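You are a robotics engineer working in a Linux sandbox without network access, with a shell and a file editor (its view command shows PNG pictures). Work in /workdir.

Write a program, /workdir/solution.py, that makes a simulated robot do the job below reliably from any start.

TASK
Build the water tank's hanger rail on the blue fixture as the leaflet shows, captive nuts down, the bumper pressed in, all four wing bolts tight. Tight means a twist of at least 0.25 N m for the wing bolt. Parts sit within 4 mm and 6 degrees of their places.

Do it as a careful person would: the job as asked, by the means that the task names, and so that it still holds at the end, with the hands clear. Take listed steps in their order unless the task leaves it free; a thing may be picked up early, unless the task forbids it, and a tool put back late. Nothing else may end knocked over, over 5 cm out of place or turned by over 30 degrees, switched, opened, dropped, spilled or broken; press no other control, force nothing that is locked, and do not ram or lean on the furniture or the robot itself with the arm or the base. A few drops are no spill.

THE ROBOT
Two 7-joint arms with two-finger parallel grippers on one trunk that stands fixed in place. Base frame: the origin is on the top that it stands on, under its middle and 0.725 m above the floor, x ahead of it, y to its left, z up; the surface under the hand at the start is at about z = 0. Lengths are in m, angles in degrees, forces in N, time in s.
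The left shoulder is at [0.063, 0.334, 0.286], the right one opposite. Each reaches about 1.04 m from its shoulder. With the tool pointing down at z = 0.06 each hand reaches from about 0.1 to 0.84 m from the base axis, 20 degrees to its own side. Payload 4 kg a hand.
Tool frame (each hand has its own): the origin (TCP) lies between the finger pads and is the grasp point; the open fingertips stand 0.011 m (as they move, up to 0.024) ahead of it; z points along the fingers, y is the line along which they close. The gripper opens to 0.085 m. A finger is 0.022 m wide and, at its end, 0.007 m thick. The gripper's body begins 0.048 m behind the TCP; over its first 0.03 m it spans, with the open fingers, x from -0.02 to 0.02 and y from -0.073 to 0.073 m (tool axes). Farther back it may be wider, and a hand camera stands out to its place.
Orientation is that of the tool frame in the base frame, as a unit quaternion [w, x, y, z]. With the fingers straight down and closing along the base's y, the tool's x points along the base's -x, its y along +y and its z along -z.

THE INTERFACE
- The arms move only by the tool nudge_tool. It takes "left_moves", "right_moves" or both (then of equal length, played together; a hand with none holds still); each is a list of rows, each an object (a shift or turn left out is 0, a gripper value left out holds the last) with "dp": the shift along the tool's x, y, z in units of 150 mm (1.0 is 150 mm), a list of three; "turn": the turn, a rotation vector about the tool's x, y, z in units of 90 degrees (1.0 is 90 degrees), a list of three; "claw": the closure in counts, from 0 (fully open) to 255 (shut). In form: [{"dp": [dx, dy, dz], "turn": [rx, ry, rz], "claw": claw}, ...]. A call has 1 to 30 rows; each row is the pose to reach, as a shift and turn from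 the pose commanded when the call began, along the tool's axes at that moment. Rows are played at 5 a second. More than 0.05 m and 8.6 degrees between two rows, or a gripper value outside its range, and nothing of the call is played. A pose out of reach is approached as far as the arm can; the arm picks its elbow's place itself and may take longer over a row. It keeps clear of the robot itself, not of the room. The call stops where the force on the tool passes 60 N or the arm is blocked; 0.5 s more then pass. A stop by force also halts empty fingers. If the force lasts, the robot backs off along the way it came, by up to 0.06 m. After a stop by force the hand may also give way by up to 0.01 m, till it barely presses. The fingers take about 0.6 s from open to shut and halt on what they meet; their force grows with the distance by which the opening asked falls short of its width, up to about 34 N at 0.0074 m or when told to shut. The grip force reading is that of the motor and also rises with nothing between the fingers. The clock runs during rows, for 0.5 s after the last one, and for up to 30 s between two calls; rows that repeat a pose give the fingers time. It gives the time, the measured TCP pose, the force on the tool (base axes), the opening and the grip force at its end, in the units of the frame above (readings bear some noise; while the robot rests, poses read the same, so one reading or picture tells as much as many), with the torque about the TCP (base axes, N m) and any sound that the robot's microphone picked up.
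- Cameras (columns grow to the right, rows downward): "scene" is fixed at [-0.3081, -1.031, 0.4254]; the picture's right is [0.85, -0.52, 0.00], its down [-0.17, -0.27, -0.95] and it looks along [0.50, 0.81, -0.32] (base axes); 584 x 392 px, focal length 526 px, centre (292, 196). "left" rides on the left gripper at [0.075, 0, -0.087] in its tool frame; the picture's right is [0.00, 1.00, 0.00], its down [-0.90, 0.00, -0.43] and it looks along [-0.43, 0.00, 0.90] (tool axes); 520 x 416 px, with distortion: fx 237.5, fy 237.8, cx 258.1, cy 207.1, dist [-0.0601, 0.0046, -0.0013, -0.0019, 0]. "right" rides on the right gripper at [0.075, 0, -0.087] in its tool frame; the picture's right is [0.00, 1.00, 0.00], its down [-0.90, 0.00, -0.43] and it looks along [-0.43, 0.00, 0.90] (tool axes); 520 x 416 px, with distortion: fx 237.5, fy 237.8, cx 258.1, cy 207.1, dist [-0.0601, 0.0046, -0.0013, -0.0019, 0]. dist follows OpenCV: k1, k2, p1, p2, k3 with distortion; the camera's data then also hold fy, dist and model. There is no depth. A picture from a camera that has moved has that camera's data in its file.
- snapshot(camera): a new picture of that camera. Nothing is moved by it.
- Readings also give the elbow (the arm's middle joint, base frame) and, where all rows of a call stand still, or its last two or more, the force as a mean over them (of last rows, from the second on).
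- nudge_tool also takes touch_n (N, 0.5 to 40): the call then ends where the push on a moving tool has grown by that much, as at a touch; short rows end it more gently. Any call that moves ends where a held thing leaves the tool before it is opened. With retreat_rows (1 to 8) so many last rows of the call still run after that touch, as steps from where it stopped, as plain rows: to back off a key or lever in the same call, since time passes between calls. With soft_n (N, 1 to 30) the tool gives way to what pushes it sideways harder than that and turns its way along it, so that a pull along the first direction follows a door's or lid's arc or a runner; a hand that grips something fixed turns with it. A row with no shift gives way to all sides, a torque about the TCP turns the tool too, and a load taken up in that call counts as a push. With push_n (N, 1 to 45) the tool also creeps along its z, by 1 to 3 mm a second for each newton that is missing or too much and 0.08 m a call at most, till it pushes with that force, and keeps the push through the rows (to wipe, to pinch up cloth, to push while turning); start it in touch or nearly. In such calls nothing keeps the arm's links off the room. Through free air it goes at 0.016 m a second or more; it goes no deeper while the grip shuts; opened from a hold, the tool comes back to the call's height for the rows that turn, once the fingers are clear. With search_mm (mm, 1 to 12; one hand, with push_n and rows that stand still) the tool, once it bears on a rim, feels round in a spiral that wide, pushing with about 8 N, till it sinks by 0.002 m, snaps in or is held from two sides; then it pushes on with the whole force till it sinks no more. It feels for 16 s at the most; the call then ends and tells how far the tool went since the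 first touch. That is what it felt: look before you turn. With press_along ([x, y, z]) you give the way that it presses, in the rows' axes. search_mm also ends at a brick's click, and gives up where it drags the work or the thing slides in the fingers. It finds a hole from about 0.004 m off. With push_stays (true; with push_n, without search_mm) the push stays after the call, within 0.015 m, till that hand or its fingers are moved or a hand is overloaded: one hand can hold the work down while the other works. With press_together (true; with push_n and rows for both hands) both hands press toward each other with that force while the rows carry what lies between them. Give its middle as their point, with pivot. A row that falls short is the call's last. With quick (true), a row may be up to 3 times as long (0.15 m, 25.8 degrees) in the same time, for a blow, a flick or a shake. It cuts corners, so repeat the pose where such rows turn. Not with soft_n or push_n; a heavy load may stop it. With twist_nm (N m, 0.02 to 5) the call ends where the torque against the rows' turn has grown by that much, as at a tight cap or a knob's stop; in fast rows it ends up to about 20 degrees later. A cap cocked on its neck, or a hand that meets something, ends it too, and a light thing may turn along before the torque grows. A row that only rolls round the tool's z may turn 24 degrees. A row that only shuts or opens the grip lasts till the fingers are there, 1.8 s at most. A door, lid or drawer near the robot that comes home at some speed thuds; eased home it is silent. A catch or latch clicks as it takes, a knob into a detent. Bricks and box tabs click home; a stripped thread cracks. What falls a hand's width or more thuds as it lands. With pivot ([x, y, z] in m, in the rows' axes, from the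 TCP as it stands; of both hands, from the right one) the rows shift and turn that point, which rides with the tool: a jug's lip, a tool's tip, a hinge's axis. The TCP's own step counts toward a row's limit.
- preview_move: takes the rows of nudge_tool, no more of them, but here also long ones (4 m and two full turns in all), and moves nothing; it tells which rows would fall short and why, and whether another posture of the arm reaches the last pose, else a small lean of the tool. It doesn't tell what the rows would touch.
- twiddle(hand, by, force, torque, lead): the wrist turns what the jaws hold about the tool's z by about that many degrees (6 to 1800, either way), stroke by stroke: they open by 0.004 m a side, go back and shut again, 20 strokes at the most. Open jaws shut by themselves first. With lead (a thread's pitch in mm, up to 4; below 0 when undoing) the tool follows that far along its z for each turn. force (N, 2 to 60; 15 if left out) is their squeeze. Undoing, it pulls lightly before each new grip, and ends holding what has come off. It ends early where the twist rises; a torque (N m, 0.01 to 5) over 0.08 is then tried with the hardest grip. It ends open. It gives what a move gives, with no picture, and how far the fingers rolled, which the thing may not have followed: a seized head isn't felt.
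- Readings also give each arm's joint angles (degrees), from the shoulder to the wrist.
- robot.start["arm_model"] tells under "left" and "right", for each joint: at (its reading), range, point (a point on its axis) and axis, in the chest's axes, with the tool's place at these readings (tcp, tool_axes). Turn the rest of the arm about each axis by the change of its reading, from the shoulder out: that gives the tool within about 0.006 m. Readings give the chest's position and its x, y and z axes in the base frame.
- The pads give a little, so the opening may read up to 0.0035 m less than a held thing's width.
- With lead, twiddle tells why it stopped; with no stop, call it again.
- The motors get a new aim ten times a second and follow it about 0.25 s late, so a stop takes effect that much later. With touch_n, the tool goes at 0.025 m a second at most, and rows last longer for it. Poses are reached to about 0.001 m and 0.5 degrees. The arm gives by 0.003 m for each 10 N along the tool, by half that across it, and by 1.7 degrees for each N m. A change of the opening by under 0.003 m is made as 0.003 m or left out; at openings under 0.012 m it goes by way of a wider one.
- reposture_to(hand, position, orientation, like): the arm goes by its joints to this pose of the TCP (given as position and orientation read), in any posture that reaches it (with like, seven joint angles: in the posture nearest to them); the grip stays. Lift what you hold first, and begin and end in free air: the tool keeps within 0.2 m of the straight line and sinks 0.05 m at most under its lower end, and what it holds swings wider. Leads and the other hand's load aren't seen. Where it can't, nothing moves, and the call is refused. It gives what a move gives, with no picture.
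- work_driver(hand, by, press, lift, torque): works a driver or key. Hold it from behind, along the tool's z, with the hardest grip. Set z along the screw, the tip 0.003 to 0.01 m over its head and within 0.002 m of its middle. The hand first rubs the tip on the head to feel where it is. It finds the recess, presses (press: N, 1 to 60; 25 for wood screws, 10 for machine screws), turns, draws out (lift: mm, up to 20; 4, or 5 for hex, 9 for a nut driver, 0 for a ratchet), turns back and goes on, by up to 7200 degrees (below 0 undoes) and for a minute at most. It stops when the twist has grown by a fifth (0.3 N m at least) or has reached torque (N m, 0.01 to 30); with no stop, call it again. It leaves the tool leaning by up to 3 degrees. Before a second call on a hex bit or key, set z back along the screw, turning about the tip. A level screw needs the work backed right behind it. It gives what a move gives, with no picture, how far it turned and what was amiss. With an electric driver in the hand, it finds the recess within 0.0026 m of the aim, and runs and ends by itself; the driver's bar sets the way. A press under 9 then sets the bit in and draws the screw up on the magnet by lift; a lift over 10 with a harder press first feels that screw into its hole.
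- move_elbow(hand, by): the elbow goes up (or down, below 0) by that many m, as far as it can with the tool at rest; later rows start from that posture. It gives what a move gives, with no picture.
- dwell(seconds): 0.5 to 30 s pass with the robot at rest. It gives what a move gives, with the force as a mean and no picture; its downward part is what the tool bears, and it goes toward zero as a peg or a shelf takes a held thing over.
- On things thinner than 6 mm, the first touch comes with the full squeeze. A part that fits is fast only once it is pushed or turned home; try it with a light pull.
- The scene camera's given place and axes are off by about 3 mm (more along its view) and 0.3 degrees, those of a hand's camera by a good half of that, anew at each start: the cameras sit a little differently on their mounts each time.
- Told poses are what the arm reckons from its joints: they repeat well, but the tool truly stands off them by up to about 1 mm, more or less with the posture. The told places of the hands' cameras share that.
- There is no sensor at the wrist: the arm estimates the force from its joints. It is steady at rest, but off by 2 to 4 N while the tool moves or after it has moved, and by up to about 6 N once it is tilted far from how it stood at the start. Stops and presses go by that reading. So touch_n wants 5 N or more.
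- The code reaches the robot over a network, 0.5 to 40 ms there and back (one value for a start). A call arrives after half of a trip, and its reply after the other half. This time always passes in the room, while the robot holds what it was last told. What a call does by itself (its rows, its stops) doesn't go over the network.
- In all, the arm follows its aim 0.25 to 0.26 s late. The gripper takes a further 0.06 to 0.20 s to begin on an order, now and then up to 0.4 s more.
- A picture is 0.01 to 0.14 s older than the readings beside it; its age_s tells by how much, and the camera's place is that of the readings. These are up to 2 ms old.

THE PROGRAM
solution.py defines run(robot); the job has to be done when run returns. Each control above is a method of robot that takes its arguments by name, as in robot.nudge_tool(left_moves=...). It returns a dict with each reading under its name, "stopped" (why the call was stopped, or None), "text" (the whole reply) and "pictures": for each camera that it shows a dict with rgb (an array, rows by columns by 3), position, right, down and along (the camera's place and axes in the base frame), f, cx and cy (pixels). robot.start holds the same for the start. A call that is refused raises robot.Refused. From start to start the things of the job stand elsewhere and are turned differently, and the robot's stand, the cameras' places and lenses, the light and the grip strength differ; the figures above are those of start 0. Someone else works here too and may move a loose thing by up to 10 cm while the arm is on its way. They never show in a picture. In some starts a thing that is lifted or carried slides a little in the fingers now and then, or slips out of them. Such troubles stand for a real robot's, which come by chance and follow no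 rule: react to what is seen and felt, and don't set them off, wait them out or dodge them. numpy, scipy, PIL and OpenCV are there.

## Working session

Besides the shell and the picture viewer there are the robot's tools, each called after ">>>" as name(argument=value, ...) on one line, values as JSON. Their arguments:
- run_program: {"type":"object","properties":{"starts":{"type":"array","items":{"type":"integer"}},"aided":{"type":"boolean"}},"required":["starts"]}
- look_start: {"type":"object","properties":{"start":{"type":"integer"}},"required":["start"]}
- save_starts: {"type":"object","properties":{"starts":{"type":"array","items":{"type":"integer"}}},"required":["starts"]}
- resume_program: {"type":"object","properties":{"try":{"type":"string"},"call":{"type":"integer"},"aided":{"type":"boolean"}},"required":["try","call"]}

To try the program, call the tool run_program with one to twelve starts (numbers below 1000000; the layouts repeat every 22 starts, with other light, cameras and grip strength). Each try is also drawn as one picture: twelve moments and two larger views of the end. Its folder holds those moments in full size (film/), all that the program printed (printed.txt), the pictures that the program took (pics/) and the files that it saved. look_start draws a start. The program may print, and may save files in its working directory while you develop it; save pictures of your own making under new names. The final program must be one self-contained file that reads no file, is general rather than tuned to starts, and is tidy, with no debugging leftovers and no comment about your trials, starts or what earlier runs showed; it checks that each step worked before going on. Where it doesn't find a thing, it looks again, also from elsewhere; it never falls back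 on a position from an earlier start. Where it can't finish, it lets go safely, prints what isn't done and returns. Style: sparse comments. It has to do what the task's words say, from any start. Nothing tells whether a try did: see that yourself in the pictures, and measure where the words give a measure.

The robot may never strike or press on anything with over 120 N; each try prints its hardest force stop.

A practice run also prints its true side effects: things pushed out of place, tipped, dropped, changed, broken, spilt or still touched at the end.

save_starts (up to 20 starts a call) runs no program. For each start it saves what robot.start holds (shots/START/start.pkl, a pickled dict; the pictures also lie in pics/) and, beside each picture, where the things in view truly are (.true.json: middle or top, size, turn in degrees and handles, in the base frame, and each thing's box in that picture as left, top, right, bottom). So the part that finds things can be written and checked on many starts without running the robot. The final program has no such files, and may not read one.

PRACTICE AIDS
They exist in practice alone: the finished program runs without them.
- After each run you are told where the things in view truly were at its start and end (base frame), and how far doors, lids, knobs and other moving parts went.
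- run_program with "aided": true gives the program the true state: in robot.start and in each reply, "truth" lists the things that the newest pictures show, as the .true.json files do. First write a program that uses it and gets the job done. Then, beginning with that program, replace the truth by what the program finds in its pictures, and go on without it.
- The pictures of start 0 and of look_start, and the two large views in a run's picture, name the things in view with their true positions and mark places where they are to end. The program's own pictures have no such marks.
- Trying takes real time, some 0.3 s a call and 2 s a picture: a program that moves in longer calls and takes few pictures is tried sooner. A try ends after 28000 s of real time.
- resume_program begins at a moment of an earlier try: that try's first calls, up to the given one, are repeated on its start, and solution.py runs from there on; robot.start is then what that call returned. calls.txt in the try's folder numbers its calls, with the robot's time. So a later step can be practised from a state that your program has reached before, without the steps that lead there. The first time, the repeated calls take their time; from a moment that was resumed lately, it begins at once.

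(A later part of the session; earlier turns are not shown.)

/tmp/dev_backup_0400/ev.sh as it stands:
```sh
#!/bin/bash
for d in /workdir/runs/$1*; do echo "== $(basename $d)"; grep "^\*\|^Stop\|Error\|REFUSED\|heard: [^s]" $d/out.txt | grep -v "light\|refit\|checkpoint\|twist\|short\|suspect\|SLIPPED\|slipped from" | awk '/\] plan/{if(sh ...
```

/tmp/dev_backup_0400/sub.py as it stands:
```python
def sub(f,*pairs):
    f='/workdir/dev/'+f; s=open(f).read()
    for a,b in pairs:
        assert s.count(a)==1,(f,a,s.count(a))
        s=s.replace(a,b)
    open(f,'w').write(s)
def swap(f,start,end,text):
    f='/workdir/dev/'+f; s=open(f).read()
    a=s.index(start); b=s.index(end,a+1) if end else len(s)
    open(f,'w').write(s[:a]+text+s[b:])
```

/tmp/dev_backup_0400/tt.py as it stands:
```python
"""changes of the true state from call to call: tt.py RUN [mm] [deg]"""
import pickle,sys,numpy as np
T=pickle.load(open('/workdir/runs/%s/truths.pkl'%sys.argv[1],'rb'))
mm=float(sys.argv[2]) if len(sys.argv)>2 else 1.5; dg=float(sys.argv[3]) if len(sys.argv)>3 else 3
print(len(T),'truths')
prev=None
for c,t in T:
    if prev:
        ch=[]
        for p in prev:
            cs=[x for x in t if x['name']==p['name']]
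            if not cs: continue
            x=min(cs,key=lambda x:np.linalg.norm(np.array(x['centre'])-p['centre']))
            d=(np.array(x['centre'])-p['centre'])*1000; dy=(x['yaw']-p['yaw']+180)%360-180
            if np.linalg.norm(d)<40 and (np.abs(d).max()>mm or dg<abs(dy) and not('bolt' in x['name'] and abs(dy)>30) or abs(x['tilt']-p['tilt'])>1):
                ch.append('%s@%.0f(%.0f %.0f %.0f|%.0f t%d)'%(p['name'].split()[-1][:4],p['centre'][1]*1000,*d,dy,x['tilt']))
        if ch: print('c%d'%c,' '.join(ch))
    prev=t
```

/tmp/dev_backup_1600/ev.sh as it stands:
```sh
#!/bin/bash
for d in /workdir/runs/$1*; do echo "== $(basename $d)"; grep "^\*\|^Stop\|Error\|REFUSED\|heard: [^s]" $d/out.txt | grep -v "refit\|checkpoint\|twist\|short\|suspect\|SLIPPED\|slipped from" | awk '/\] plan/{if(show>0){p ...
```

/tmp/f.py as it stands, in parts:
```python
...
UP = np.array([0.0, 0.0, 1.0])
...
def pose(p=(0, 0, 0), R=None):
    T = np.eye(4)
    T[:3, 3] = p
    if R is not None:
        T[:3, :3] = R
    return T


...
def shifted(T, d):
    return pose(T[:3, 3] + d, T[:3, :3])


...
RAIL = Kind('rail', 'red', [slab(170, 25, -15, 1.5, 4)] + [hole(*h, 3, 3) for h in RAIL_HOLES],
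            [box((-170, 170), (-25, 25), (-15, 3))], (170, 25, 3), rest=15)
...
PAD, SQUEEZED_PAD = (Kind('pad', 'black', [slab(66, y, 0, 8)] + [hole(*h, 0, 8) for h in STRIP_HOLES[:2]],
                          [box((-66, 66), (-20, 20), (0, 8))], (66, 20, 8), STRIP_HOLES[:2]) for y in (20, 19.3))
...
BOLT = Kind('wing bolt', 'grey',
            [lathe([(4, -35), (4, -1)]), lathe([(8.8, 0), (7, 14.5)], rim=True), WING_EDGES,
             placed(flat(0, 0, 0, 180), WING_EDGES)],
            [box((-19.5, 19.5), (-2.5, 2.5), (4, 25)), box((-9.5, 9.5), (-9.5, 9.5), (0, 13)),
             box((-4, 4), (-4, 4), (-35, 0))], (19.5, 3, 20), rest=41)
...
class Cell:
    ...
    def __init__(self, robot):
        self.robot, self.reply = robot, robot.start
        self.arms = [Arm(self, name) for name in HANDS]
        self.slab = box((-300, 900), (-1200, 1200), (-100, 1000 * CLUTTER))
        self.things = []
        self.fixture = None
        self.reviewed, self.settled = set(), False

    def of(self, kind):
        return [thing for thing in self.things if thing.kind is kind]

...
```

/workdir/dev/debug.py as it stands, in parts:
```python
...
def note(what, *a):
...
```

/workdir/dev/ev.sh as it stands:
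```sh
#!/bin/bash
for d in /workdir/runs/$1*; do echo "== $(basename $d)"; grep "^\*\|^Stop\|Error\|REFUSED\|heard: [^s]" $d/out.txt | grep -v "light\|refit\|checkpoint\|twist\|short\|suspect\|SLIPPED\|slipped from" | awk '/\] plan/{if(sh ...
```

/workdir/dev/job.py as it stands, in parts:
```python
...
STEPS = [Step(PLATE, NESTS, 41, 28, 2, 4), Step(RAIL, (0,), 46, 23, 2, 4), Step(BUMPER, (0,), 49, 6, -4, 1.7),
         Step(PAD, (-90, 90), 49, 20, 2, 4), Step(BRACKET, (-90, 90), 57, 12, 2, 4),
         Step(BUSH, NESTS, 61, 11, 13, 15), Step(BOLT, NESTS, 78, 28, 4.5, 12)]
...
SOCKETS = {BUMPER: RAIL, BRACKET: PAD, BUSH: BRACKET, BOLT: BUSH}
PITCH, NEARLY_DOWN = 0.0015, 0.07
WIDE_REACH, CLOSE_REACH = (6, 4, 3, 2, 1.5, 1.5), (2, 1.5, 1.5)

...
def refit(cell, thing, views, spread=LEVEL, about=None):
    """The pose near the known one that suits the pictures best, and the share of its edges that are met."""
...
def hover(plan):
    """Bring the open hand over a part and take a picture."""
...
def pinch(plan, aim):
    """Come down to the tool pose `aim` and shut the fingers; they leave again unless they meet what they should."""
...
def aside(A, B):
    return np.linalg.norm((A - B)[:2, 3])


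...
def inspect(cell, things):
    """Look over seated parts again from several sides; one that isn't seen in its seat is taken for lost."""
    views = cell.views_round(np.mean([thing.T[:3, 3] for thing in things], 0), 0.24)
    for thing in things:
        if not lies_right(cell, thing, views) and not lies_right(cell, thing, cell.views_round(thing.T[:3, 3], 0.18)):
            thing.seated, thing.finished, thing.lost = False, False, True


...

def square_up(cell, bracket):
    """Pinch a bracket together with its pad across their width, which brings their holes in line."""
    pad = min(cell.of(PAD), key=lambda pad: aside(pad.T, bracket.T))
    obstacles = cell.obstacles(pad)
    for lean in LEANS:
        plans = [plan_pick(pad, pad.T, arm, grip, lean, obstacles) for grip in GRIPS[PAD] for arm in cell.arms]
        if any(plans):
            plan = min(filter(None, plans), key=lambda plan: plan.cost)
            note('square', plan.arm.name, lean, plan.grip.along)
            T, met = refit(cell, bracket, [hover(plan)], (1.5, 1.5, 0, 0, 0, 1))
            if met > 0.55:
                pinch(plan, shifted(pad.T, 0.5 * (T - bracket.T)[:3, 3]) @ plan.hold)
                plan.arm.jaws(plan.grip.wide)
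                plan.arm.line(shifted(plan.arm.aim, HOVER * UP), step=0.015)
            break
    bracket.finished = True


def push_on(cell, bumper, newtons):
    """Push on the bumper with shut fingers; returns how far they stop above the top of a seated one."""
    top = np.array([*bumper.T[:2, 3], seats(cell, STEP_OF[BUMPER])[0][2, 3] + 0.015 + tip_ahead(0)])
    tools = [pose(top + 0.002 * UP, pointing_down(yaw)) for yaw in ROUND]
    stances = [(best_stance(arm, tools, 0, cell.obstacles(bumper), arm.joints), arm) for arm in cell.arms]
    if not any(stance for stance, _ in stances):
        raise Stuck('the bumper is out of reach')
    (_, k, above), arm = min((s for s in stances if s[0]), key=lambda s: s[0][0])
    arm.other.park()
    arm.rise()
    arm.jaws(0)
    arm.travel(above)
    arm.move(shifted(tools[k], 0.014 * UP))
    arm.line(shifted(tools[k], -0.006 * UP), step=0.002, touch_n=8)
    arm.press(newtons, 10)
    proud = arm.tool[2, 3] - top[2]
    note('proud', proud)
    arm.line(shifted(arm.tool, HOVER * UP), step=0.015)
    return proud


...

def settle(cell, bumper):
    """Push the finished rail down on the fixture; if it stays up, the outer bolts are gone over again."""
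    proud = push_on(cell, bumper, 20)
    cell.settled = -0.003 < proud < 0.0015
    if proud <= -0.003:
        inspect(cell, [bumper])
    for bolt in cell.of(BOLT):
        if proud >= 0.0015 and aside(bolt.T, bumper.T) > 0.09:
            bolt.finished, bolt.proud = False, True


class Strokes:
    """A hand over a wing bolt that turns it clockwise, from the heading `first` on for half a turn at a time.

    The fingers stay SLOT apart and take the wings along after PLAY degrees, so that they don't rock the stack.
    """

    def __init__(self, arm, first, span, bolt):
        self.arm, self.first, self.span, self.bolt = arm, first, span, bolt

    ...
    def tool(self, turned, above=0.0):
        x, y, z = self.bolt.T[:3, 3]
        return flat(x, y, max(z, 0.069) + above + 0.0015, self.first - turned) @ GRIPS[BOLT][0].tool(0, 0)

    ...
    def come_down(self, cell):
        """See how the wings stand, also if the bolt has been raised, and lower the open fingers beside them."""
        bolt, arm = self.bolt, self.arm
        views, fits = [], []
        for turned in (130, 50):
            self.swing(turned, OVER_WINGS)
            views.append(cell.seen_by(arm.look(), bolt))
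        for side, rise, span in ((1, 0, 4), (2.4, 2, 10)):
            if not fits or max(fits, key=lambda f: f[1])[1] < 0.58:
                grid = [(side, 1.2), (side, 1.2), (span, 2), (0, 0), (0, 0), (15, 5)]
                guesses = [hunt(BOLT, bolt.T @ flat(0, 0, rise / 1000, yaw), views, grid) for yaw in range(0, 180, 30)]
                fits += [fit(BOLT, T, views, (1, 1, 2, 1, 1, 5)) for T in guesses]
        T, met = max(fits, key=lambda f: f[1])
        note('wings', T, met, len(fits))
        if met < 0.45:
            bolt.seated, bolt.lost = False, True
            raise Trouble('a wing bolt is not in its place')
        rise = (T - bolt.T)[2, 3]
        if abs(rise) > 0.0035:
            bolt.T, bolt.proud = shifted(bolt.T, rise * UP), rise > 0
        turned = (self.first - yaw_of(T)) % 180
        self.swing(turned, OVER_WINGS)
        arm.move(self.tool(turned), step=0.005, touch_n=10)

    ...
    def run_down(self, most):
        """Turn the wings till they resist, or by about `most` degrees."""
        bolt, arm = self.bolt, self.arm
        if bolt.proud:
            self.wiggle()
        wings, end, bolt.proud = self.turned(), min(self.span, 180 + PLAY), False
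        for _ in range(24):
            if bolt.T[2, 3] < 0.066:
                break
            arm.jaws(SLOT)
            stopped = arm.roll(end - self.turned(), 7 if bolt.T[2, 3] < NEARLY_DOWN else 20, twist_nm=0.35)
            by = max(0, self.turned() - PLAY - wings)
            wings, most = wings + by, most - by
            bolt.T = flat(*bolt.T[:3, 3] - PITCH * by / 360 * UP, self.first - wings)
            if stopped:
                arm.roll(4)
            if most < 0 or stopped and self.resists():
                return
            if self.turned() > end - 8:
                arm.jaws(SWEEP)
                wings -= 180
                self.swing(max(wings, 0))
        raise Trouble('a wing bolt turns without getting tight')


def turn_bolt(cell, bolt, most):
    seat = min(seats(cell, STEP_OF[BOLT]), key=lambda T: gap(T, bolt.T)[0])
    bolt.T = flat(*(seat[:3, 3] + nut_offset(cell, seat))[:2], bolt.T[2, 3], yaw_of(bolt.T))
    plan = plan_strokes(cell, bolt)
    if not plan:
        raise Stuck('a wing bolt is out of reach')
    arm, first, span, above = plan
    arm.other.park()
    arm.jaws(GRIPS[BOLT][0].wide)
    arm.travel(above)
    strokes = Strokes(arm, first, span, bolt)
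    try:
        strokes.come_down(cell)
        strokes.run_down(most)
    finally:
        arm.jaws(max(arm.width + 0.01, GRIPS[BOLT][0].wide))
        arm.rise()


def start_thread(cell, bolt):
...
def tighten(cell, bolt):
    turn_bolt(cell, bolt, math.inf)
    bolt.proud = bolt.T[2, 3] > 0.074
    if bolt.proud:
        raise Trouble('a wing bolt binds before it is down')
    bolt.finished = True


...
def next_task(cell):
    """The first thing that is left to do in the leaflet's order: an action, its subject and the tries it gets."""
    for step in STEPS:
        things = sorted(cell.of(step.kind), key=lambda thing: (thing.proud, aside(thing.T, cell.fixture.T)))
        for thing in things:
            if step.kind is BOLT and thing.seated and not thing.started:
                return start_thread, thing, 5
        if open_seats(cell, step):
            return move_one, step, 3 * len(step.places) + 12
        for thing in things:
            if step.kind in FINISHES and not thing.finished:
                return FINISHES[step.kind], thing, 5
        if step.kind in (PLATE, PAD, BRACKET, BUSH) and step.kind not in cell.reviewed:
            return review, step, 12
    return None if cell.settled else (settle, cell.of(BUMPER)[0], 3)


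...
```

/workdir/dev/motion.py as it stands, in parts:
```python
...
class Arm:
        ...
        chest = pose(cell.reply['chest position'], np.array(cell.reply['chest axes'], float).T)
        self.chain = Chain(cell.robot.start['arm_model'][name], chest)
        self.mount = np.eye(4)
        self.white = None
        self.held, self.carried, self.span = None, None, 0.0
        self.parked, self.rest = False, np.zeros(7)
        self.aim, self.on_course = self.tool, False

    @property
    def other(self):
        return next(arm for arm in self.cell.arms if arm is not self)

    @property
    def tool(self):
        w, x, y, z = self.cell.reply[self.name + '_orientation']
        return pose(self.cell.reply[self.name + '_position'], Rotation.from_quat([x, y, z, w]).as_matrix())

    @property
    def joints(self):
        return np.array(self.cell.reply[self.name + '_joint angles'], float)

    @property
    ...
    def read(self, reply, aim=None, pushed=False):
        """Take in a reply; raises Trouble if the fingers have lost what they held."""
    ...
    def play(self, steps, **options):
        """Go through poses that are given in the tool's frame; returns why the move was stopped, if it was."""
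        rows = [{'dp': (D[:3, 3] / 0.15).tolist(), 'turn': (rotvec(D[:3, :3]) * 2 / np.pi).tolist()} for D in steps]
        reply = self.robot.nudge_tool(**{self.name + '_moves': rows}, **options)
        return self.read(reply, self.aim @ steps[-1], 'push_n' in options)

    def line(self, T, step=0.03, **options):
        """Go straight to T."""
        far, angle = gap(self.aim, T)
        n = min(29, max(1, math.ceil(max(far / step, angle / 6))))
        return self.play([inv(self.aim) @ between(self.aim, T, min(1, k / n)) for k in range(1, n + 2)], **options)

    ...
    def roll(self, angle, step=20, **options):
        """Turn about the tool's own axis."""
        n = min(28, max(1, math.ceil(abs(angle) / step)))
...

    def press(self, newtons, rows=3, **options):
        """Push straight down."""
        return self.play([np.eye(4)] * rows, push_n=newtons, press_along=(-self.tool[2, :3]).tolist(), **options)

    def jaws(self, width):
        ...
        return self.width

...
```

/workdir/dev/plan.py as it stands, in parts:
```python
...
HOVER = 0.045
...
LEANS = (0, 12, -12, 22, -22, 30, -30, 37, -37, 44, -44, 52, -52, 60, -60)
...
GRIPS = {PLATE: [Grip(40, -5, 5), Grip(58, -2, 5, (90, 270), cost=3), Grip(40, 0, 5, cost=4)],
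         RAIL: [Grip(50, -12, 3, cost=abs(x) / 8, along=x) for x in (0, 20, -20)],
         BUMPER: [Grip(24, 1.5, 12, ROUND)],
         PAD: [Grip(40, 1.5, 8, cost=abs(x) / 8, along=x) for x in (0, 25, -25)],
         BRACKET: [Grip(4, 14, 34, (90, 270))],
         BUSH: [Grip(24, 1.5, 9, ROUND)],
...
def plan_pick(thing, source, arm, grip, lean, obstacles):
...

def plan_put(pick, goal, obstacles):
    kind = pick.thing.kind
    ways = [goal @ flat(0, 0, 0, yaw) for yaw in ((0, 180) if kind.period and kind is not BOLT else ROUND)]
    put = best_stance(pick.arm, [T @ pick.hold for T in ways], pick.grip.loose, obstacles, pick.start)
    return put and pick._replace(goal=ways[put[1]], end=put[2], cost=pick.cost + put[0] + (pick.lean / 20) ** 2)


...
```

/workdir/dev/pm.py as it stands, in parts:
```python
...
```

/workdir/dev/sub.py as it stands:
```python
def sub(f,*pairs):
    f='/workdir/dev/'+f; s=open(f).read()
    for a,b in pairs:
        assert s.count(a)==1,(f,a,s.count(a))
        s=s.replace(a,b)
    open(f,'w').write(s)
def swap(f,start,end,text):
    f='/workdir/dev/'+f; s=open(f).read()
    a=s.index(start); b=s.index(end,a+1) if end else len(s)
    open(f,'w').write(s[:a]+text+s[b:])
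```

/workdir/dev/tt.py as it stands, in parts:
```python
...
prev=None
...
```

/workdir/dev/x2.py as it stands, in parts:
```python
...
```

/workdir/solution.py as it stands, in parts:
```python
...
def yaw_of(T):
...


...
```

```bash
cd /workdir; cat > /tmp/e3.py <<'E'
exec(open('/workdir/dev/sub.py').read())
sub('plan.py', ("def plan_put(", '''def plan_pinch(cell, thing):
    """The most upright way to grip a part where it lies, or None."""
    obstacles = cell.obstacles(thing)
    for lean in LEANS:
        plans = [plan_pick(thing, thing.T, arm, grip, lean, obstacles)
                 for grip in GRIPS[thing.kind] for arm in cell.arms]
        if any(plans):
            return min(filter(None, plans), key=lambda plan: plan.cost)
    return None


def plan_put('''))
swap('job.py', "def square_up(", "def push_on(", '''def square_up(cell, bracket):
    """Pinch a bracket together with its pad across their width, which brings their holes in line."""
    pad = min(cell.of(PAD), key=lambda pad: aside(pad.T, bracket.T))
    plan = plan_pinch(cell, pad)
    if plan:
        note('square', plan.arm.name, plan.lean, plan.grip.along)
        T, met = refit(cell, bracket, [hover(plan)], (1.5, 1.5, 0, 0, 0, 1))
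        if met > 0.55:
            pinch(plan, shifted(pad.T, 0.5 * (T - bracket.T)[:3, 3]) @ plan.hold)
            plan.arm.jaws(plan.grip.wide)
            plan.arm.line(shifted(plan.arm.aim, HOVER * UP), step=0.015)
    bracket.finished = True


def rock_down(cell, rail):
    """A jolted stack can hang askew on the pins: take the rail by its sides and rock it down."""
    cell.jolted, plan = False, plan_pinch(cell, rail)
    if plan:
        arm = plan.arm
        hover(plan)
        pinch(plan, shifted(rail.T, 0.005 * UP) @ plan.hold)
        axis = rail.T[:3, 0] @ arm.aim[:3, :3]
        rolls = [Rotation.from_rotvec(math.radians(angle) * axis) for angle in (0, 2, 4, 2, 0, -2, -4, -2) * 3 + (0, 0)]
        arm.play([pose(R=roll.as_matrix()) for roll in rolls], push_n=15, press_along=arm.down)
        arm.jaws(plan.grip.wide)
        arm.line(shifted(arm.tool, HOVER * UP), step=0.015)


''')
swap('job.py', "def settle(", "class Strokes", '''def settle(cell, bumper):
    """Push the finished rail down on the fixture; if it stays up, it is rocked and its bolts are gone over again."""
    proud = push_on(cell, bumper, 20)
    cell.settled, cell.jolted = -0.003 < proud < 0.0015, proud >= 0.0015
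    if proud <= -0.003:
        inspect(cell, [bumper])
    for bolt in cell.of(BOLT):
        bolt.finished = not cell.jolted


''')
sub('job.py',
("""        strokes.run_down(most)
    finally:
""", """        strokes.run_down(most)
    except Trouble:
        cell.jolted = True
        raise
    finally:
"""),
("    bolt.proud = bolt.T[2, 3] > 0.074\n", "    bolt.proud = cell.jolted = bolt.T[2, 3] > 0.074\n"),
("""    for step in STEPS:
        things = sorted(""", """    if cell.jolted and not any(thing.lost for thing in cell.things):
        return rock_down, cell.of(RAIL)[0], 12
    for step in STEPS:
        things = sorted("""))
sub('motion.py',
("""press_along=(-self.tool[2, :3]).tolist(), **options)""", """press_along=self.down, **options)"""),
("""    @property
    def joints(self):""", """    @property
    def down(self):
        return (-self.tool[2, :3]).tolist()

    @property
    def joints(self):"""))
sub('cell.py', ("        self.reviewed, self.settled = set(), False\n", "        self.reviewed, self.jolted, self.settled = set(), False, False\n"))
E
python3 /tmp/e3.py; python3 dev/fin.py /tmp/f.py; echo "RESUME=('062_start163',1002)" > dev/x2.py; dev/mk.sh dev/x2.py
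```

```text
undefined set()
2233 lines
```

>>> resume_program(try="062_start163", call=1002, aided=true)

```text
start 163: the program ran to its end; ended at 2354 s after 109 calls; force stops 0; side effects: none; picture: runs/063_start163/film.png
truly, at the start (base frame, m): welded anchor plate middle [0.074, 0.611, 0.021], turned -123.0 degrees; welded anchor plate middle [0.025, 0.536, 0.021], turned -123.0 degrees; welded anchor plate middle [0.141, 0.567, 0.021], turned -123.0 degrees; welded anchor plate middle [0.092, 0.492, 0.021], turned -123.0 degrees; channel rail middle [0.305, 0.191, 0.009], turned -88.0 degrees; rubber pad middle [0.295, 0.571, 0.004], turned -70.0 degrees; strap bracket middle [0.309, -0.099, 0.017], turned -70.0 degrees; rubber pad middle [0.416, 0.517, 0.004], turned -111.0 degrees; strap bracket middle [0.416, -0.109, 0.017], turned -79.0 degrees; flanged bush middle [0.121, -0.061, 0.03], turned -80.0 degrees; flanged bush middle [0.131, -0.114, 0.03], turned -80.0 degrees; flanged bush middle [0.141, -0.167, 0.03], turned -80.0 degrees; flanged bush middle [0.15, -0.22, 0.03], turned -80.0 degrees; wing bolt middle [0.182, -0.05, 0.036], turned -80.0 degrees; wing bolt middle [0.192, -0.103, 0.036], turned -80.0 degrees; wing bolt middle [0.202, -0.156, 0.036], turned -80.0 degrees
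truly, at the end (base frame, m): channel rail middle [0.21, 0.216, 0.04], turned -90.0 degrees; rubber pad middle [0.21, 0.305, 0.053], turned -90.0 degrees; strap bracket middle [0.209, 0.125, 0.074], turned -90.0 degrees; rubber pad middle [0.209, 0.124, 0.053], turned -90.0 degrees; strap bracket middle [0.21, 0.306, 0.074], turned -90.0 degrees; flanged bush middle [0.211, 0.26, 0.06], turned -134.0 degrees; wing bolt middle [0.211, 0.261, 0.064], turned -125.0 degrees; wing bolt middle [0.21, 0.17, 0.064], turned -103.0 degrees; wing bolt middle [0.21, 0.349, 0.064], turned 109.0 degrees; wing bolt middle [0.211, 0.08, 0.064], turned 141.0 degrees; rubber bumper middle [0.21, 0.216, 0.054], turned 4.0 degrees; parts board middle [0.083, 0.551, 0.012], turned -123.0 degrees; parts board middle [0.341, -0.25, 0.008], turned -101.0 degrees; carton of hose clips middle [0.565, -0.205, 0.055], turned -85.0 degrees
[]
```

```bash
cd /workdir; cut -c1-175 runs/063_start163/out.txt | head -40; dev/ev.sh 063; python3 dev/tt.py 063_start163 1.5 4 | cut -c1-200
```

```text
* checkpoint 1002
  c1003 t2193 nudge r  p[212.5, 350.0, 142.6] f[3.0, -2.0, -2.0] m[0.5, 0.29, 0.02] w0.0 g30  
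  c1004 t2196 repos r  p[345.1, 296.0, 375.2] f[2.0, -2.0, 0.0] m[0.36, 0.3, -0.12] w0.0 g30  
  c1005 t2198 repos r  p[210.0, 214.8, 180.5] f[2.0, -1.0, 1.0] m[0.43, 0.22, -0.04] w0.0 g30  
  c1006 t2199 nudge r  p[209.8, 214.8, 104.4] f[3.0, -2.0, 1.0] m[0.38, 0.25, 0.06] w0.0 g30  
  c1007 t2201 nudge r {'touch_n': 8} p[209.6, 214.6, 96.1] f[2.0, -3.0, 2.0] m[0.3, 0.23, 0.23] w0.0 g30 STOP stopped in row 8 (right hand): the force on the tool changed by a
  c1008 t2204 nudge r {'push_n': 20} p[209.7, 214.7, 95.8] f[0.0, -11.0, 21.0] m[0.15, 0.34, 0.26] w0.0 g26  
* [c1008 p-1] proud 0.0072
  c1009 t2205 nudge r  p[210.2, 215.2, 129.1] f[0.0, -1.0, -1.0] m[0.32, -0.21, 0.06] w0.0 g30  
* checkpoint 1009
  c1010 t2206 nudge r  p[210.2, 215.2, 128.9] f[0.0, -1.0, -1.0] m[0.33, -0.22, 0.06] w66.1 g0  
  c1011 t2207 nudge r  p[209.9, 215.0, 135.4] f[1.0, -2.0, -2.0] m[0.32, -0.03, 0.08] w66.1 g0  
  c1012 t2211 repos r  p[210.1, 214.7, 147.8] f[2.0, -1.0, -0.0] m[0.16, 0.19, 0.19] w66.1 g0  
  c1013 t2212 nudge r  p[210.1, 214.7, 99.8] f[1.0, -3.0, -0.0] m[0.51, 0.15, 0.02] w66.1 g0  
  c1015 t2213 nudge r  p[209.5, 215.0, 81.7] f[1.0, -1.0, -0.0] m[0.33, 0.14, 0.01] w66.1 g0  
  c1016 t2215 nudge r {'touch_n': 10} p[209.9, 214.6, 60.1] f[3.0, -1.0, 1.0] m[0.33, 0.34, 0.08] w66.1 g0  
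  c1017 t2217 nudge r  p[209.5, 214.6, 60.3] f[3.0, -1.0, 0.0] m[0.36, 0.44, 0.04] w51.7 g37  
  c1018 t2223 nudge r {'push_n': 15} p[210.4, 215.2, 44.2] f[1.0, -5.0, 11.0] m[0.48, 0.14, -0.01] w50.2 g30  
  c1019 t2224 nudge r  p[210.4, 215.2, 44.1] f[2.0, -2.0, 1.0] m[0.28, 0.19, 0.25] w66.5 g0  
  c1020 t2226 nudge r  p[209.8, 214.9, 82.0] f[2.0, -2.0, -2.0] m[0.25, 0.33, -0.08] w66.5 g0  
* checkpoint 1020
  c1021 t2227 nudge r  p[210.2, 214.8, 81.8] f[2.0, -2.0, -1.0] m[0.23, 0.18, -0.08] w23.9 g10  
  c1022 t2228 nudge r  p[210.0, 215.8, 125.5] f[0.0, -1.0, 1.0] m[0.27, -0.12, -0.06] w20.1 g0 STOP stopped in row 3 (right hand): the held thing left the tool 
  c1023 t2234 repos r  p[209.5, 258.2, 149.2] f[1.0, -2.0, 1.0] m[0.42, 0.0, -0.12] w20.1 g0  
  c1024 t2236 nudge r  p[209.5, 258.2, 149.2] f[1.0, -2.0, 1.0] m[0.41, 0.05, -0.07] w20.1 g0  
  c1025 t2236 nudge r  p[209.6, 258.1, 139.7] f[2.0, -2.0, 3.0] m[0.44, 0.21, 0.07] w20.1 g0  
  c1027 t2238 nudge r  p[210.0, 257.8, 139.2] f[3.0, -1.0, 2.0] m[0.33, 0.34, 0.06] w20.1 g0  
  c1028 t2239 nudge r  p[209.8, 257.8, 139.4] f[3.0, -1.0, 2.0] m[0.32, 0.34, 0.06] w20.1 g0  
* [c1029 p2] wings (210.3 259.7 65.4|95.7 t0.3) 0.7024 6
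  c1030 t2241 nudge r  p[209.4, 258.4, 139.5] f[3.0, 0.0, 1.0] m[0.08, 0.4, 0.06] w20.1 g0  
  c1031 t2242 nudge r  p[209.4, 258.5, 139.7] f[3.0, -0.0, 1.0] m[0.09, 0.41, 0.07] w20.1 g0  
  c1032 t2244 nudge r {'touch_n': 10} p[209.4, 258.1, 110.3] f[3.0, -0.0, 3.0] m[0.08, 0.41, 0.2] w20.1 g0  
  c1033 t2245 nudge r  p[209.4, 258.1, 110.3] f[3.0, -0.0, 3.0] m[0.09, 0.4, 0.2] w14.1 g0  
  c1034 t2248 nudge r {'twist_nm': 0.35} p[208.9, 257.6, 110.4] f[3.0, -2.0, 1.0] m[0.31, 0.48, 0.11] w14.1 g2 STOP stopped in row 9 (right hand): the torque grew by the amoun
  c1035 t2249 nudge r  p[209.3, 258.0, 110.4] f[2.0, -1.0, -0.0] m[0.09, 0.49, 0.06] w14.4 g0  
* [c1035 p2] twist 0.0600 0.0144 (209.3 258.0 110.4|37.8 t179.8) (209.3 258.2 68.8|64.9 t0.0)
  c1036 t2250 nudge r  p[209.3, 257.9, 110.3] f[2.0, -1.0, -0.0] m[0.1, 0.48, 0.06] w14.4 g0  
  c1037 t2251 nudge r {'twist_nm': 0.35} p[209.3, 257.7, 109.9] f[2.0, -1.0, 1.0] m[0.17, 0.31, 0.44] w16.3 g14 STOP stopped in row 3 (right hand): the torque grew by the amou
  c1038 t2252 nudge r  p[209.3, 257.8, 109.9] f[3.0, -0.0, 0.0] m[0.22, 0.33, 0.86] w16.7 g20  
* [c1038 p2] twist 0.8600 0.0167 (209.3 257.8 109.9|25.4 t179.8) (209.3 258.2 68.8|51.8 t0.0)
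== 063_start163
[c1008 p-1] proud 0.0072
[c1029 p2] wings (210.3 259.7 65.4|95.7 t0.3) 0.7024 6
[c1049 p4] wings (210.0 169.6 68.0|104.1 t0.3) 0.7068 6
[c1069 p6] wings (211.0 80.1 69.7|167.8 t0.2) 0.7276 6
[c1090 p8] wings (209.3 349.1 65.9|111.7 t0.4) 0.6706 6
[c1104 p8] proud -0.0007
109 truths
c1018 plat@80(1 0 -8|0 t0) plat@350(1 0 -8|0 t0) plat@170(1 0 -8|0 t0) plat@261(1 0 -7|-1 t0) rail@216(1 0 -7|0 t0) pad@305(0 0 -7|0 t0) brac@124(-3 1 -7|-1 t0) pad@124(-1 1 -7|-1 t0) brac@306(-2 0 -7
c1054 bolt@170(0 0 0|-15 t0)
c1055 bolt@170(0 0 0|-10 t0)
```

```bash
cd /workdir; cat > /tmp/e4.py <<'E'
exec(open('/workdir/dev/sub.py').read())
sub('job.py',
("PITCH, NEARLY_DOWN = 0.0015, 0.07\n", "PITCH, BOLT_DOWN = 0.0015, 0.069\n"),
("7 if bolt.T[2, 3] < NEARLY_DOWN else 20", "7 if bolt.T[2, 3] < BOLT_DOWN + 0.001 else 20"),
("max(z, 0.069) + above", "max(z, BOLT_DOWN) + above"),
("        rise = (T - bolt.T)[2, 3]\n", "        rise = max(T[2, 3], BOLT_DOWN) - bolt.T[2, 3]\n"),
("            if bolt.T[2, 3] < 0.066:\n", "            if bolt.T[2, 3] < BOLT_DOWN - 0.003:\n"),
("cell.jolted = bolt.T[2, 3] > 0.074\n", "cell.jolted = bolt.T[2, 3] > BOLT_DOWN + 0.005\n"),
("[:2], bolt.T[2, 3], yaw_of(bolt.T))\n", "[:2], max(bolt.T[2, 3], BOLT_DOWN), yaw_of(bolt.T))\n"),
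)
E
python3 /tmp/e4.py; python3 dev/fin.py; cp solution.py /tmp/final_v2.py; grep -n "BOLT_DOWN" solution.py; python3 -c "import solution"; rm -rf __pycache__
```

```text
undefined set()
2233 lines
1621:PITCH, BOLT_DOWN = 0.0015, 0.069
2041:        return flat(x, y, max(z, BOLT_DOWN) + above + 0.0015, self.first - turned) @ GRIPS[BOLT][0].tool(0, 0)
2065:        rise = max(T[2, 3], BOLT_DOWN) - bolt.T[2, 3]
2105:            if bolt.T[2, 3] < BOLT_DOWN - 0.003:
2108:            stopped = arm.roll(end - self.turned(), 7 if bolt.T[2, 3] < BOLT_DOWN + 0.001 else 20, twist_nm=0.35)
2125:    bolt.T = flat(*(seat[:3, 3] + nut_offset(cell, seat))[:2], max(bolt.T[2, 3], BOLT_DOWN), yaw_of(bolt.T))
2153:    bolt.proud = cell.jolted = bolt.T[2, 3] > BOLT_DOWN + 0.005
```

>>> run_program(starts=[214,215,216,217,218])

```text
start 214: the program ran to its end; ended at 1786 s after 889 calls; force stops 0; side effects: none; picture: runs/064_start214/film.png
truly, at the start (base frame, m): welded anchor plate middle [0.221, 0.582, 0.021], turned -104.0 degrees; welded anchor plate middle [0.2, 0.494, 0.021], turned -104.0 degrees; channel rail middle [0.319, 0.191, 0.009], turned -91.0 degrees; rubber pad middle [0.323, 0.503, 0.004], turned -78.0 degrees; strap bracket middle [0.309, -0.098, 0.017], turned -95.0 degrees; rubber pad middle [0.4, 0.542, 0.004], turned -95.0 degrees; strap bracket middle [0.409, -0.117, 0.017], turned -103.0 degrees; flanged bush middle [0.122, -0.059, 0.03], turned -75.0 degrees; flanged bush middle [0.137, -0.111, 0.03], turned -75.0 degrees; flanged bush middle [0.151, -0.163, 0.03], turned -75.0 degrees; flanged bush middle [0.165, -0.215, 0.03], turned -75.0 degrees; wing bolt middle [0.182, -0.042, 0.036], turned -75.0 degrees; wing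 bolt middle [0.197, -0.094, 0.036], turned -75.0 degrees; wing bolt middle [0.211, -0.146, 0.036], turned -75.0 degrees; wing bolt middle [0.225, -0.198, 0.036], turned -75.0 degrees; rubber bumper middle [0.306, -0.245, 0.021], turned -113.0 degrees
truly, at the end (base frame, m): channel rail middle [0.21, 0.215, 0.04], turned -90.0 degrees; rubber pad middle [0.21, 0.304, 0.053], turned -90.0 degrees; strap bracket middle [0.21, 0.125, 0.074], turned -90.0 degrees; rubber pad middle [0.209, 0.125, 0.053], turned -91.0 degrees; strap bracket middle [0.21, 0.304, 0.074], turned 90.0 degrees; flanged bush middle [0.209, 0.17, 0.06], turned -64.0 degrees; flanged bush middle [0.209, 0.08, 0.06], turned -78.0 degrees; wing bolt middle [0.21, 0.17, 0.064], turned -124.0 degrees; wing bolt middle [0.21, 0.26, 0.064], turned -6.0 degrees; wing bolt middle [0.21, 0.35, 0.064], turned 107.0 degrees; wing bolt middle [0.209, 0.08, 0.064], turned -133.0 degrees; rubber bumper middle [0.21, 0.215, 0.054], turned -128.0 degrees; parts board middle [0.172, 0.547, 0.012], turned -104.0 degrees; parts board middle [0.306, -0.245, 0.008], turned -113.0 degrees; carton of hose clips middle [0.565, -0.205, 0.055], turned -85.0 degrees
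Trying again: a bush does not lie right
The hanger rail is built; its wing bolts took 0.86, 0.85, 0.53, 0.77 N m.

start 215: the program ran to its end; ended at 2208 s after 1141 calls; force stops 0; side effects: none; picture: runs/064_start215/film.png
truly, at the start (base frame, m): welded anchor plate middle [0.131, 0.111, 0.021], turned -72.0 degrees; welded anchor plate middle [0.179, 0.221, 0.021], turned -72.0 degrees; welded anchor plate middle [0.207, 0.135, 0.021], turned -72.0 degrees; channel rail middle [0.325, -0.193, 0.009], turned -91.0 degrees; rubber pad middle [0.32, 0.118, 0.004], turned -78.0 degrees; strap bracket middle [0.324, -0.499, 0.017], turned -102.0 degrees; rubber pad middle [0.404, 0.156, 0.004], turned -92.0 degrees; strap bracket middle [0.446, -0.487, 0.017], turned -88.0 degrees; flanged bush middle [0.1, -0.454, 0.03], turned -64.0 degrees; flanged bush middle [0.124, -0.502, 0.03], turned -64.0 degrees; flanged bush middle [0.147, -0.551, 0.03], turned -64.0 degrees; flanged bush middle [0.17, -0.6, 0.03], turned -64.0 degrees; wing bolt middle [0.156, -0.427, 0.036], turned -64.0 degrees; wing bolt middle [0.179, -0.476, 0.036], turned -64.0 degrees; wing bolt middle [0.203, -0.524, 0.036], turned -64.0 degrees; wing bolt middle [0.226, -0.573, 0.036], turned -64.0 degrees
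truly, at the end (base frame, m): channel rail middle [0.21, -0.186, 0.04], turned -90.0 degrees; rubber pad middle [0.21, -0.095, 0.053], turned -92.0 degrees; strap bracket middle [0.21, -0.275, 0.074], turned -90.0 degrees; rubber pad middle [0.21, -0.276, 0.053], turned -89.0 degrees; strap bracket middle [0.21, -0.095, 0.074], turned -92.0 degrees; flanged bush middle [0.209, -0.32, 0.06], turned -77.0 degrees; flanged bush middle [0.209, -0.231, 0.06], turned 11.0 degrees; flanged bush middle [0.209, -0.14, 0.06], turned -17.0 degrees; wing bolt middle [0.21, -0.32, 0.064], turned -46.0 degrees; wing bolt middle [0.209, -0.23, 0.064], turned -40.0 degrees; wing bolt middle [0.209, -0.14, 0.064], turned -54.0 degrees; rubber bumper middle [0.21, -0.185, 0.054], turned -39.0 degrees; parts board middle [0.162, -0.514, 0.015], turned -64.0 degrees; parts board middle [0.305, -0.657, 0.008], turned -85.0 degrees; carton of tank straps middle [0.565, 0.225, 0.05], turned -92.0 degrees; parts board middle [0.155, 0.166, 0.012], turned -72.0 degrees
Trying again: a bush does not lie right
Trying again: a bush does not lie right
Trying again: a bush is not in its place
The hanger rail is built; its wing bolts took 0.78, 0.60, 0.73, 0.86 N m.

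start 216: the program ran to its end; ended at 1919 s after 921 calls; force stops 0; side effects: none; picture: runs/064_start216/film.png
truly, at the start (base frame, m): welded anchor plate middle [0.093, 0.563, 0.021], turned -113.0 degrees; welded anchor plate middle [0.058, 0.48, 0.021], turned -113.0 degrees; welded anchor plate middle [0.167, 0.531, 0.021], turned -113.0 degrees; welded anchor plate middle [0.132, 0.448, 0.021], turned -113.0 degrees; channel rail middle [0.345, 0.221, 0.009], turned -93.0 degrees; rubber pad middle [0.331, 0.56, 0.004], turned -104.0 degrees; strap bracket middle [0.313, -0.086, 0.017], turned -128.0 degrees; rubber pad middle [0.412, 0.545, 0.004], turned -82.0 degrees; strap bracket middle [0.407, -0.08, 0.017], turned -88.0 degrees; flanged bush middle [0.152, -0.058, 0.03], turned -99.0 degrees; flanged bush middle [0.144, -0.111, 0.03], turned -99.0 degrees; flanged bush middle [0.135, -0.164, 0.03], turned -99.0 degrees; flanged bush middle [0.127, -0.218, 0.03], turned -99.0 degrees; wing bolt middle [0.213, -0.067, 0.036], turned -99.0 degrees; wing bolt middle [0.205, -0.12, 0.036], turned -99.0 degrees; wing bolt middle [0.197, -0.174, 0.036], turned -99.0 degrees
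truly, at the end (base frame, m): channel rail middle [0.21, 0.215, 0.04], turned -90.0 degrees; rubber pad middle [0.21, 0.305, 0.053], turned 90.0 degrees; strap bracket middle [0.211, 0.305, 0.074], turned 90.0 degrees; rubber pad middle [0.21, 0.126, 0.053], turned 90.0 degrees; strap bracket middle [0.21, 0.126, 0.074], turned -90.0 degrees; flanged bush middle [0.21, 0.26, 0.06], turned -117.0 degrees; flanged bush middle [0.21, 0.08, 0.06], turned -97.0 degrees; flanged bush middle [0.21, 0.17, 0.06], turned -126.0 degrees; wing bolt middle [0.21, 0.26, 0.064], turned -110.0 degrees; wing bolt middle [0.211, 0.35, 0.064], turned 128.0 degrees; wing bolt middle [0.21, 0.08, 0.064], turned -151.0 degrees; wing bolt middle [0.209, 0.17, 0.064], turned 172.0 degrees; rubber bumper middle [0.21, 0.215, 0.054], turned -104.0 degrees; parts board middle [0.113, 0.505, 0.012], turned -113.0 degrees; parts board middle [0.44, -0.218, 0.008], turned -104.0 degrees; carton of hose clips middle [0.565, -0.205, 0.055], turned -85.0 degrees
Trying again: a plate slipped from the fingers
Trying again: a plate slipped from the fingers
The hanger rail is built; its wing bolts took 0.91, 0.83, 0.64, 0.65 N m.

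start 217: the program ran to its end; ended at 2273 s after 1055 calls; force stops 0; side effects: none; picture: runs/064_start217/film.png
truly, at the start (base frame, m): welded anchor plate middle [0.12, 0.148, 0.021], turned -70.0 degrees; welded anchor plate middle [0.151, 0.063, 0.021], turned -70.0 degrees; welded anchor plate middle [0.195, 0.175, 0.021], turned -70.0 degrees; welded anchor plate middle [0.226, 0.091, 0.021], turned -70.0 degrees; channel rail middle [0.328, -0.198, 0.009], turned -89.0 degrees; rubber pad middle [0.333, 0.094, 0.004], turned -87.0 degrees; strap bracket middle [0.274, -0.46, 0.017], turned -73.0 degrees; rubber pad middle [0.416, 0.126, 0.004], turned -97.0 degrees; strap bracket middle [0.356, -0.496, 0.017], turned -85.0 degrees; flanged bush middle [0.1, -0.458, 0.03], turned -78.0 degrees; flanged bush middle [0.111, -0.511, 0.03], turned -78.0 degrees; flanged bush middle [0.123, -0.564, 0.03], turned -78.0 degrees; flanged bush middle [0.134, -0.616, 0.03], turned -78.0 degrees; wing bolt middle [0.16, -0.445, 0.036], turned -78.0 degrees; wing bolt middle [0.172, -0.498, 0.036], turned -78.0 degrees; wing bolt middle [0.183, -0.551, 0.036], turned -78.0 degrees
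truly, at the end (base frame, m): channel rail middle [0.21, -0.185, 0.04], turned -90.0 degrees; rubber pad middle [0.21, -0.095, 0.053], turned -89.0 degrees; strap bracket middle [0.209, -0.275, 0.074], turned -90.0 degrees; rubber pad middle [0.21, -0.275, 0.053], turned -90.0 degrees; strap bracket middle [0.211, -0.095, 0.074], turned 90.0 degrees; flanged bush middle [0.21, -0.319, 0.06], turned -46.0 degrees; flanged bush middle [0.211, -0.229, 0.06], turned -45.0 degrees; flanged bush middle [0.21, -0.14, 0.06], turned -16.0 degrees; flanged bush middle [0.21, -0.05, 0.06], turned -165.0 degrees; wing bolt middle [0.21, -0.32, 0.064], turned -76.0 degrees; wing bolt middle [0.21, -0.23, 0.064], turned 11.0 degrees; wing bolt middle [0.21, -0.14, 0.064], turned -21.0 degrees; wing bolt middle [0.21, -0.051, 0.064], turned 53.0 degrees; rubber bumper middle [0.21, -0.185, 0.054], turned 113.0 degrees; parts board middle [0.146, -0.531, 0.015], turned -78.0 degrees; carton of tank straps middle [0.565, 0.225, 0.05], turned -92.0 degrees
Trying again: a plate slipped from the fingers
Trying again: a rail is not where it should be
Trying again: a rail slipped from the fingers
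Trying again: a wing bolt slipped from the fingers
The hanger rail is built; its wing bolts took 0.66, 0.64, 0.63, 0.60 N m.

start 218: the program ran to its end; ended at 886 s after 324 calls; force stops 0; side effects: none; picture: runs/064_start218/film.png
truly, at the start (base frame, m): welded anchor plate middle [0.129, 0.139, 0.021], turned -70.0 degrees; welded anchor plate middle [0.16, 0.055, 0.021], turned -70.0 degrees; welded anchor plate middle [0.204, 0.167, 0.021], turned -70.0 degrees; welded anchor plate middle [0.235, 0.083, 0.021], turned -70.0 degrees; channel rail middle [0.343, -0.14, 0.009], turned -87.0 degrees; rubber pad middle [0.33, 0.118, 0.004], turned -94.0 degrees; strap bracket middle [0.296, -0.493, 0.017], turned -93.0 degrees; rubber pad middle [0.419, 0.156, 0.004], turned -89.0 degrees; strap bracket middle [0.432, -0.508, 0.017], turned -85.0 degrees; flanged bush middle [0.166, -0.434, 0.03], turned -94.0 degrees; flanged bush middle [0.162, -0.488, 0.03], turned -94.0 degrees; flanged bush middle [0.158, -0.542, 0.03], turned -94.0 degrees; flanged bush middle [0.154, -0.596, 0.03], turned -94.0 degrees; wing bolt middle [0.228, -0.439, 0.036], turned -94.0 degrees; wing bolt middle [0.224, -0.493, 0.036], turned -94.0 degrees; wing bolt middle [0.22, -0.547, 0.036], turned -94.0 degrees
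truly, at the end (base frame, m): channel rail middle [0.209, -0.184, 0.04], turned -90.0 degrees; strap bracket middle [0.296, -0.493, 0.017], turned -93.0 degrees; rubber pad middle [0.447, 0.21, 0.004], turned -89.0 degrees; strap bracket middle [0.432, -0.508, 0.017], turned -85.0 degrees; flanged bush middle [0.166, -0.434, 0.03], turned -94.0 degrees; flanged bush middle [0.162, -0.488, 0.03], turned -94.0 degrees; flanged bush middle [0.158, -0.542, 0.03], turned -94.0 degrees; flanged bush middle [0.154, -0.596, 0.03], turned -94.0 degrees; wing bolt middle [0.228, -0.439, 0.036], turned -94.0 degrees; wing bolt middle [0.224, -0.493, 0.036], turned -94.0 degrees; wing bolt middle [0.22, -0.547, 0.036], turned -94.0 degrees; wing bolt middle [0.215, -0.601, 0.036], turned -94.0 degrees; parts board middle [0.19, -0.517, 0.015], turned -94.0 degrees; parts board middle [0.244, -0.67, 0.008], turned -117.0 degrees; carton of tank straps middle [0.565, 0.225, 0.05], turned -92.0 degrees; parts board middle [0.182, 0.111, 0.012], turned -70.0 degrees
Trying again: a rail slipped from the fingers
Trying again: a pad is not where it should be
Stopped: there is no way to handle a pad
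Not done: 1 x pad not in place; 2 x bracket not in place; 4 x bush not in place; 4 x wing bolt not in place; 4 x wing bolt not tight; 1 x rail not down on the fixture
```

```bash
cd /workdir; cat dev/endv.py; python3 dev/endv.py 064; cp /tmp/a.png /tmp/b.png; python3 dev/pm.py 064_start218 255 400 312; ls -d runs/*start20 runs/*start130 runs/*start152 2>/dev/null
```

```text
import sys, glob
from PIL import Image, ImageDraw
runs = sorted(d for p in sys.argv[1:] for d in glob.glob(f'/workdir/runs/{p}*'))
tiles = []
for d in runs:
    pics = sorted(glob.glob(d + '/pics/*.png'))
    row = Image.new('RGB', (1280, 300))
    film = sorted(glob.glob(d + '/film/*'))
    im = Image.open(d + '/film.png').convert('RGB')
    big = Image.open([f for f in film if f.endswith('png') or f.endswith('jpg')][-1]).convert('RGB')
    W, H = big.size
    row.paste(big.crop((int(W * .25), int(H * .3), int(W * .85), int(H * .7))).resize((560, 280)), (0, 10))
    for k, p in enumerate(pics[-2:]):
        row.paste(Image.open(p).convert('RGB').resize((360, 288)), (560 + 360 * k, 6))
    ImageDraw.Draw(row).text((4, 12), d[-12:], fill='yellow')
    tiles.append(row)
out = Image.new('RGB', (1280, 300 * len(tiles)))
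for k, t in enumerate(tiles): out.paste(t, (0, 300 * k))
out.save('/tmp/a.png')
23
runs/011_start20
runs/012_start20
runs/046_start130
```

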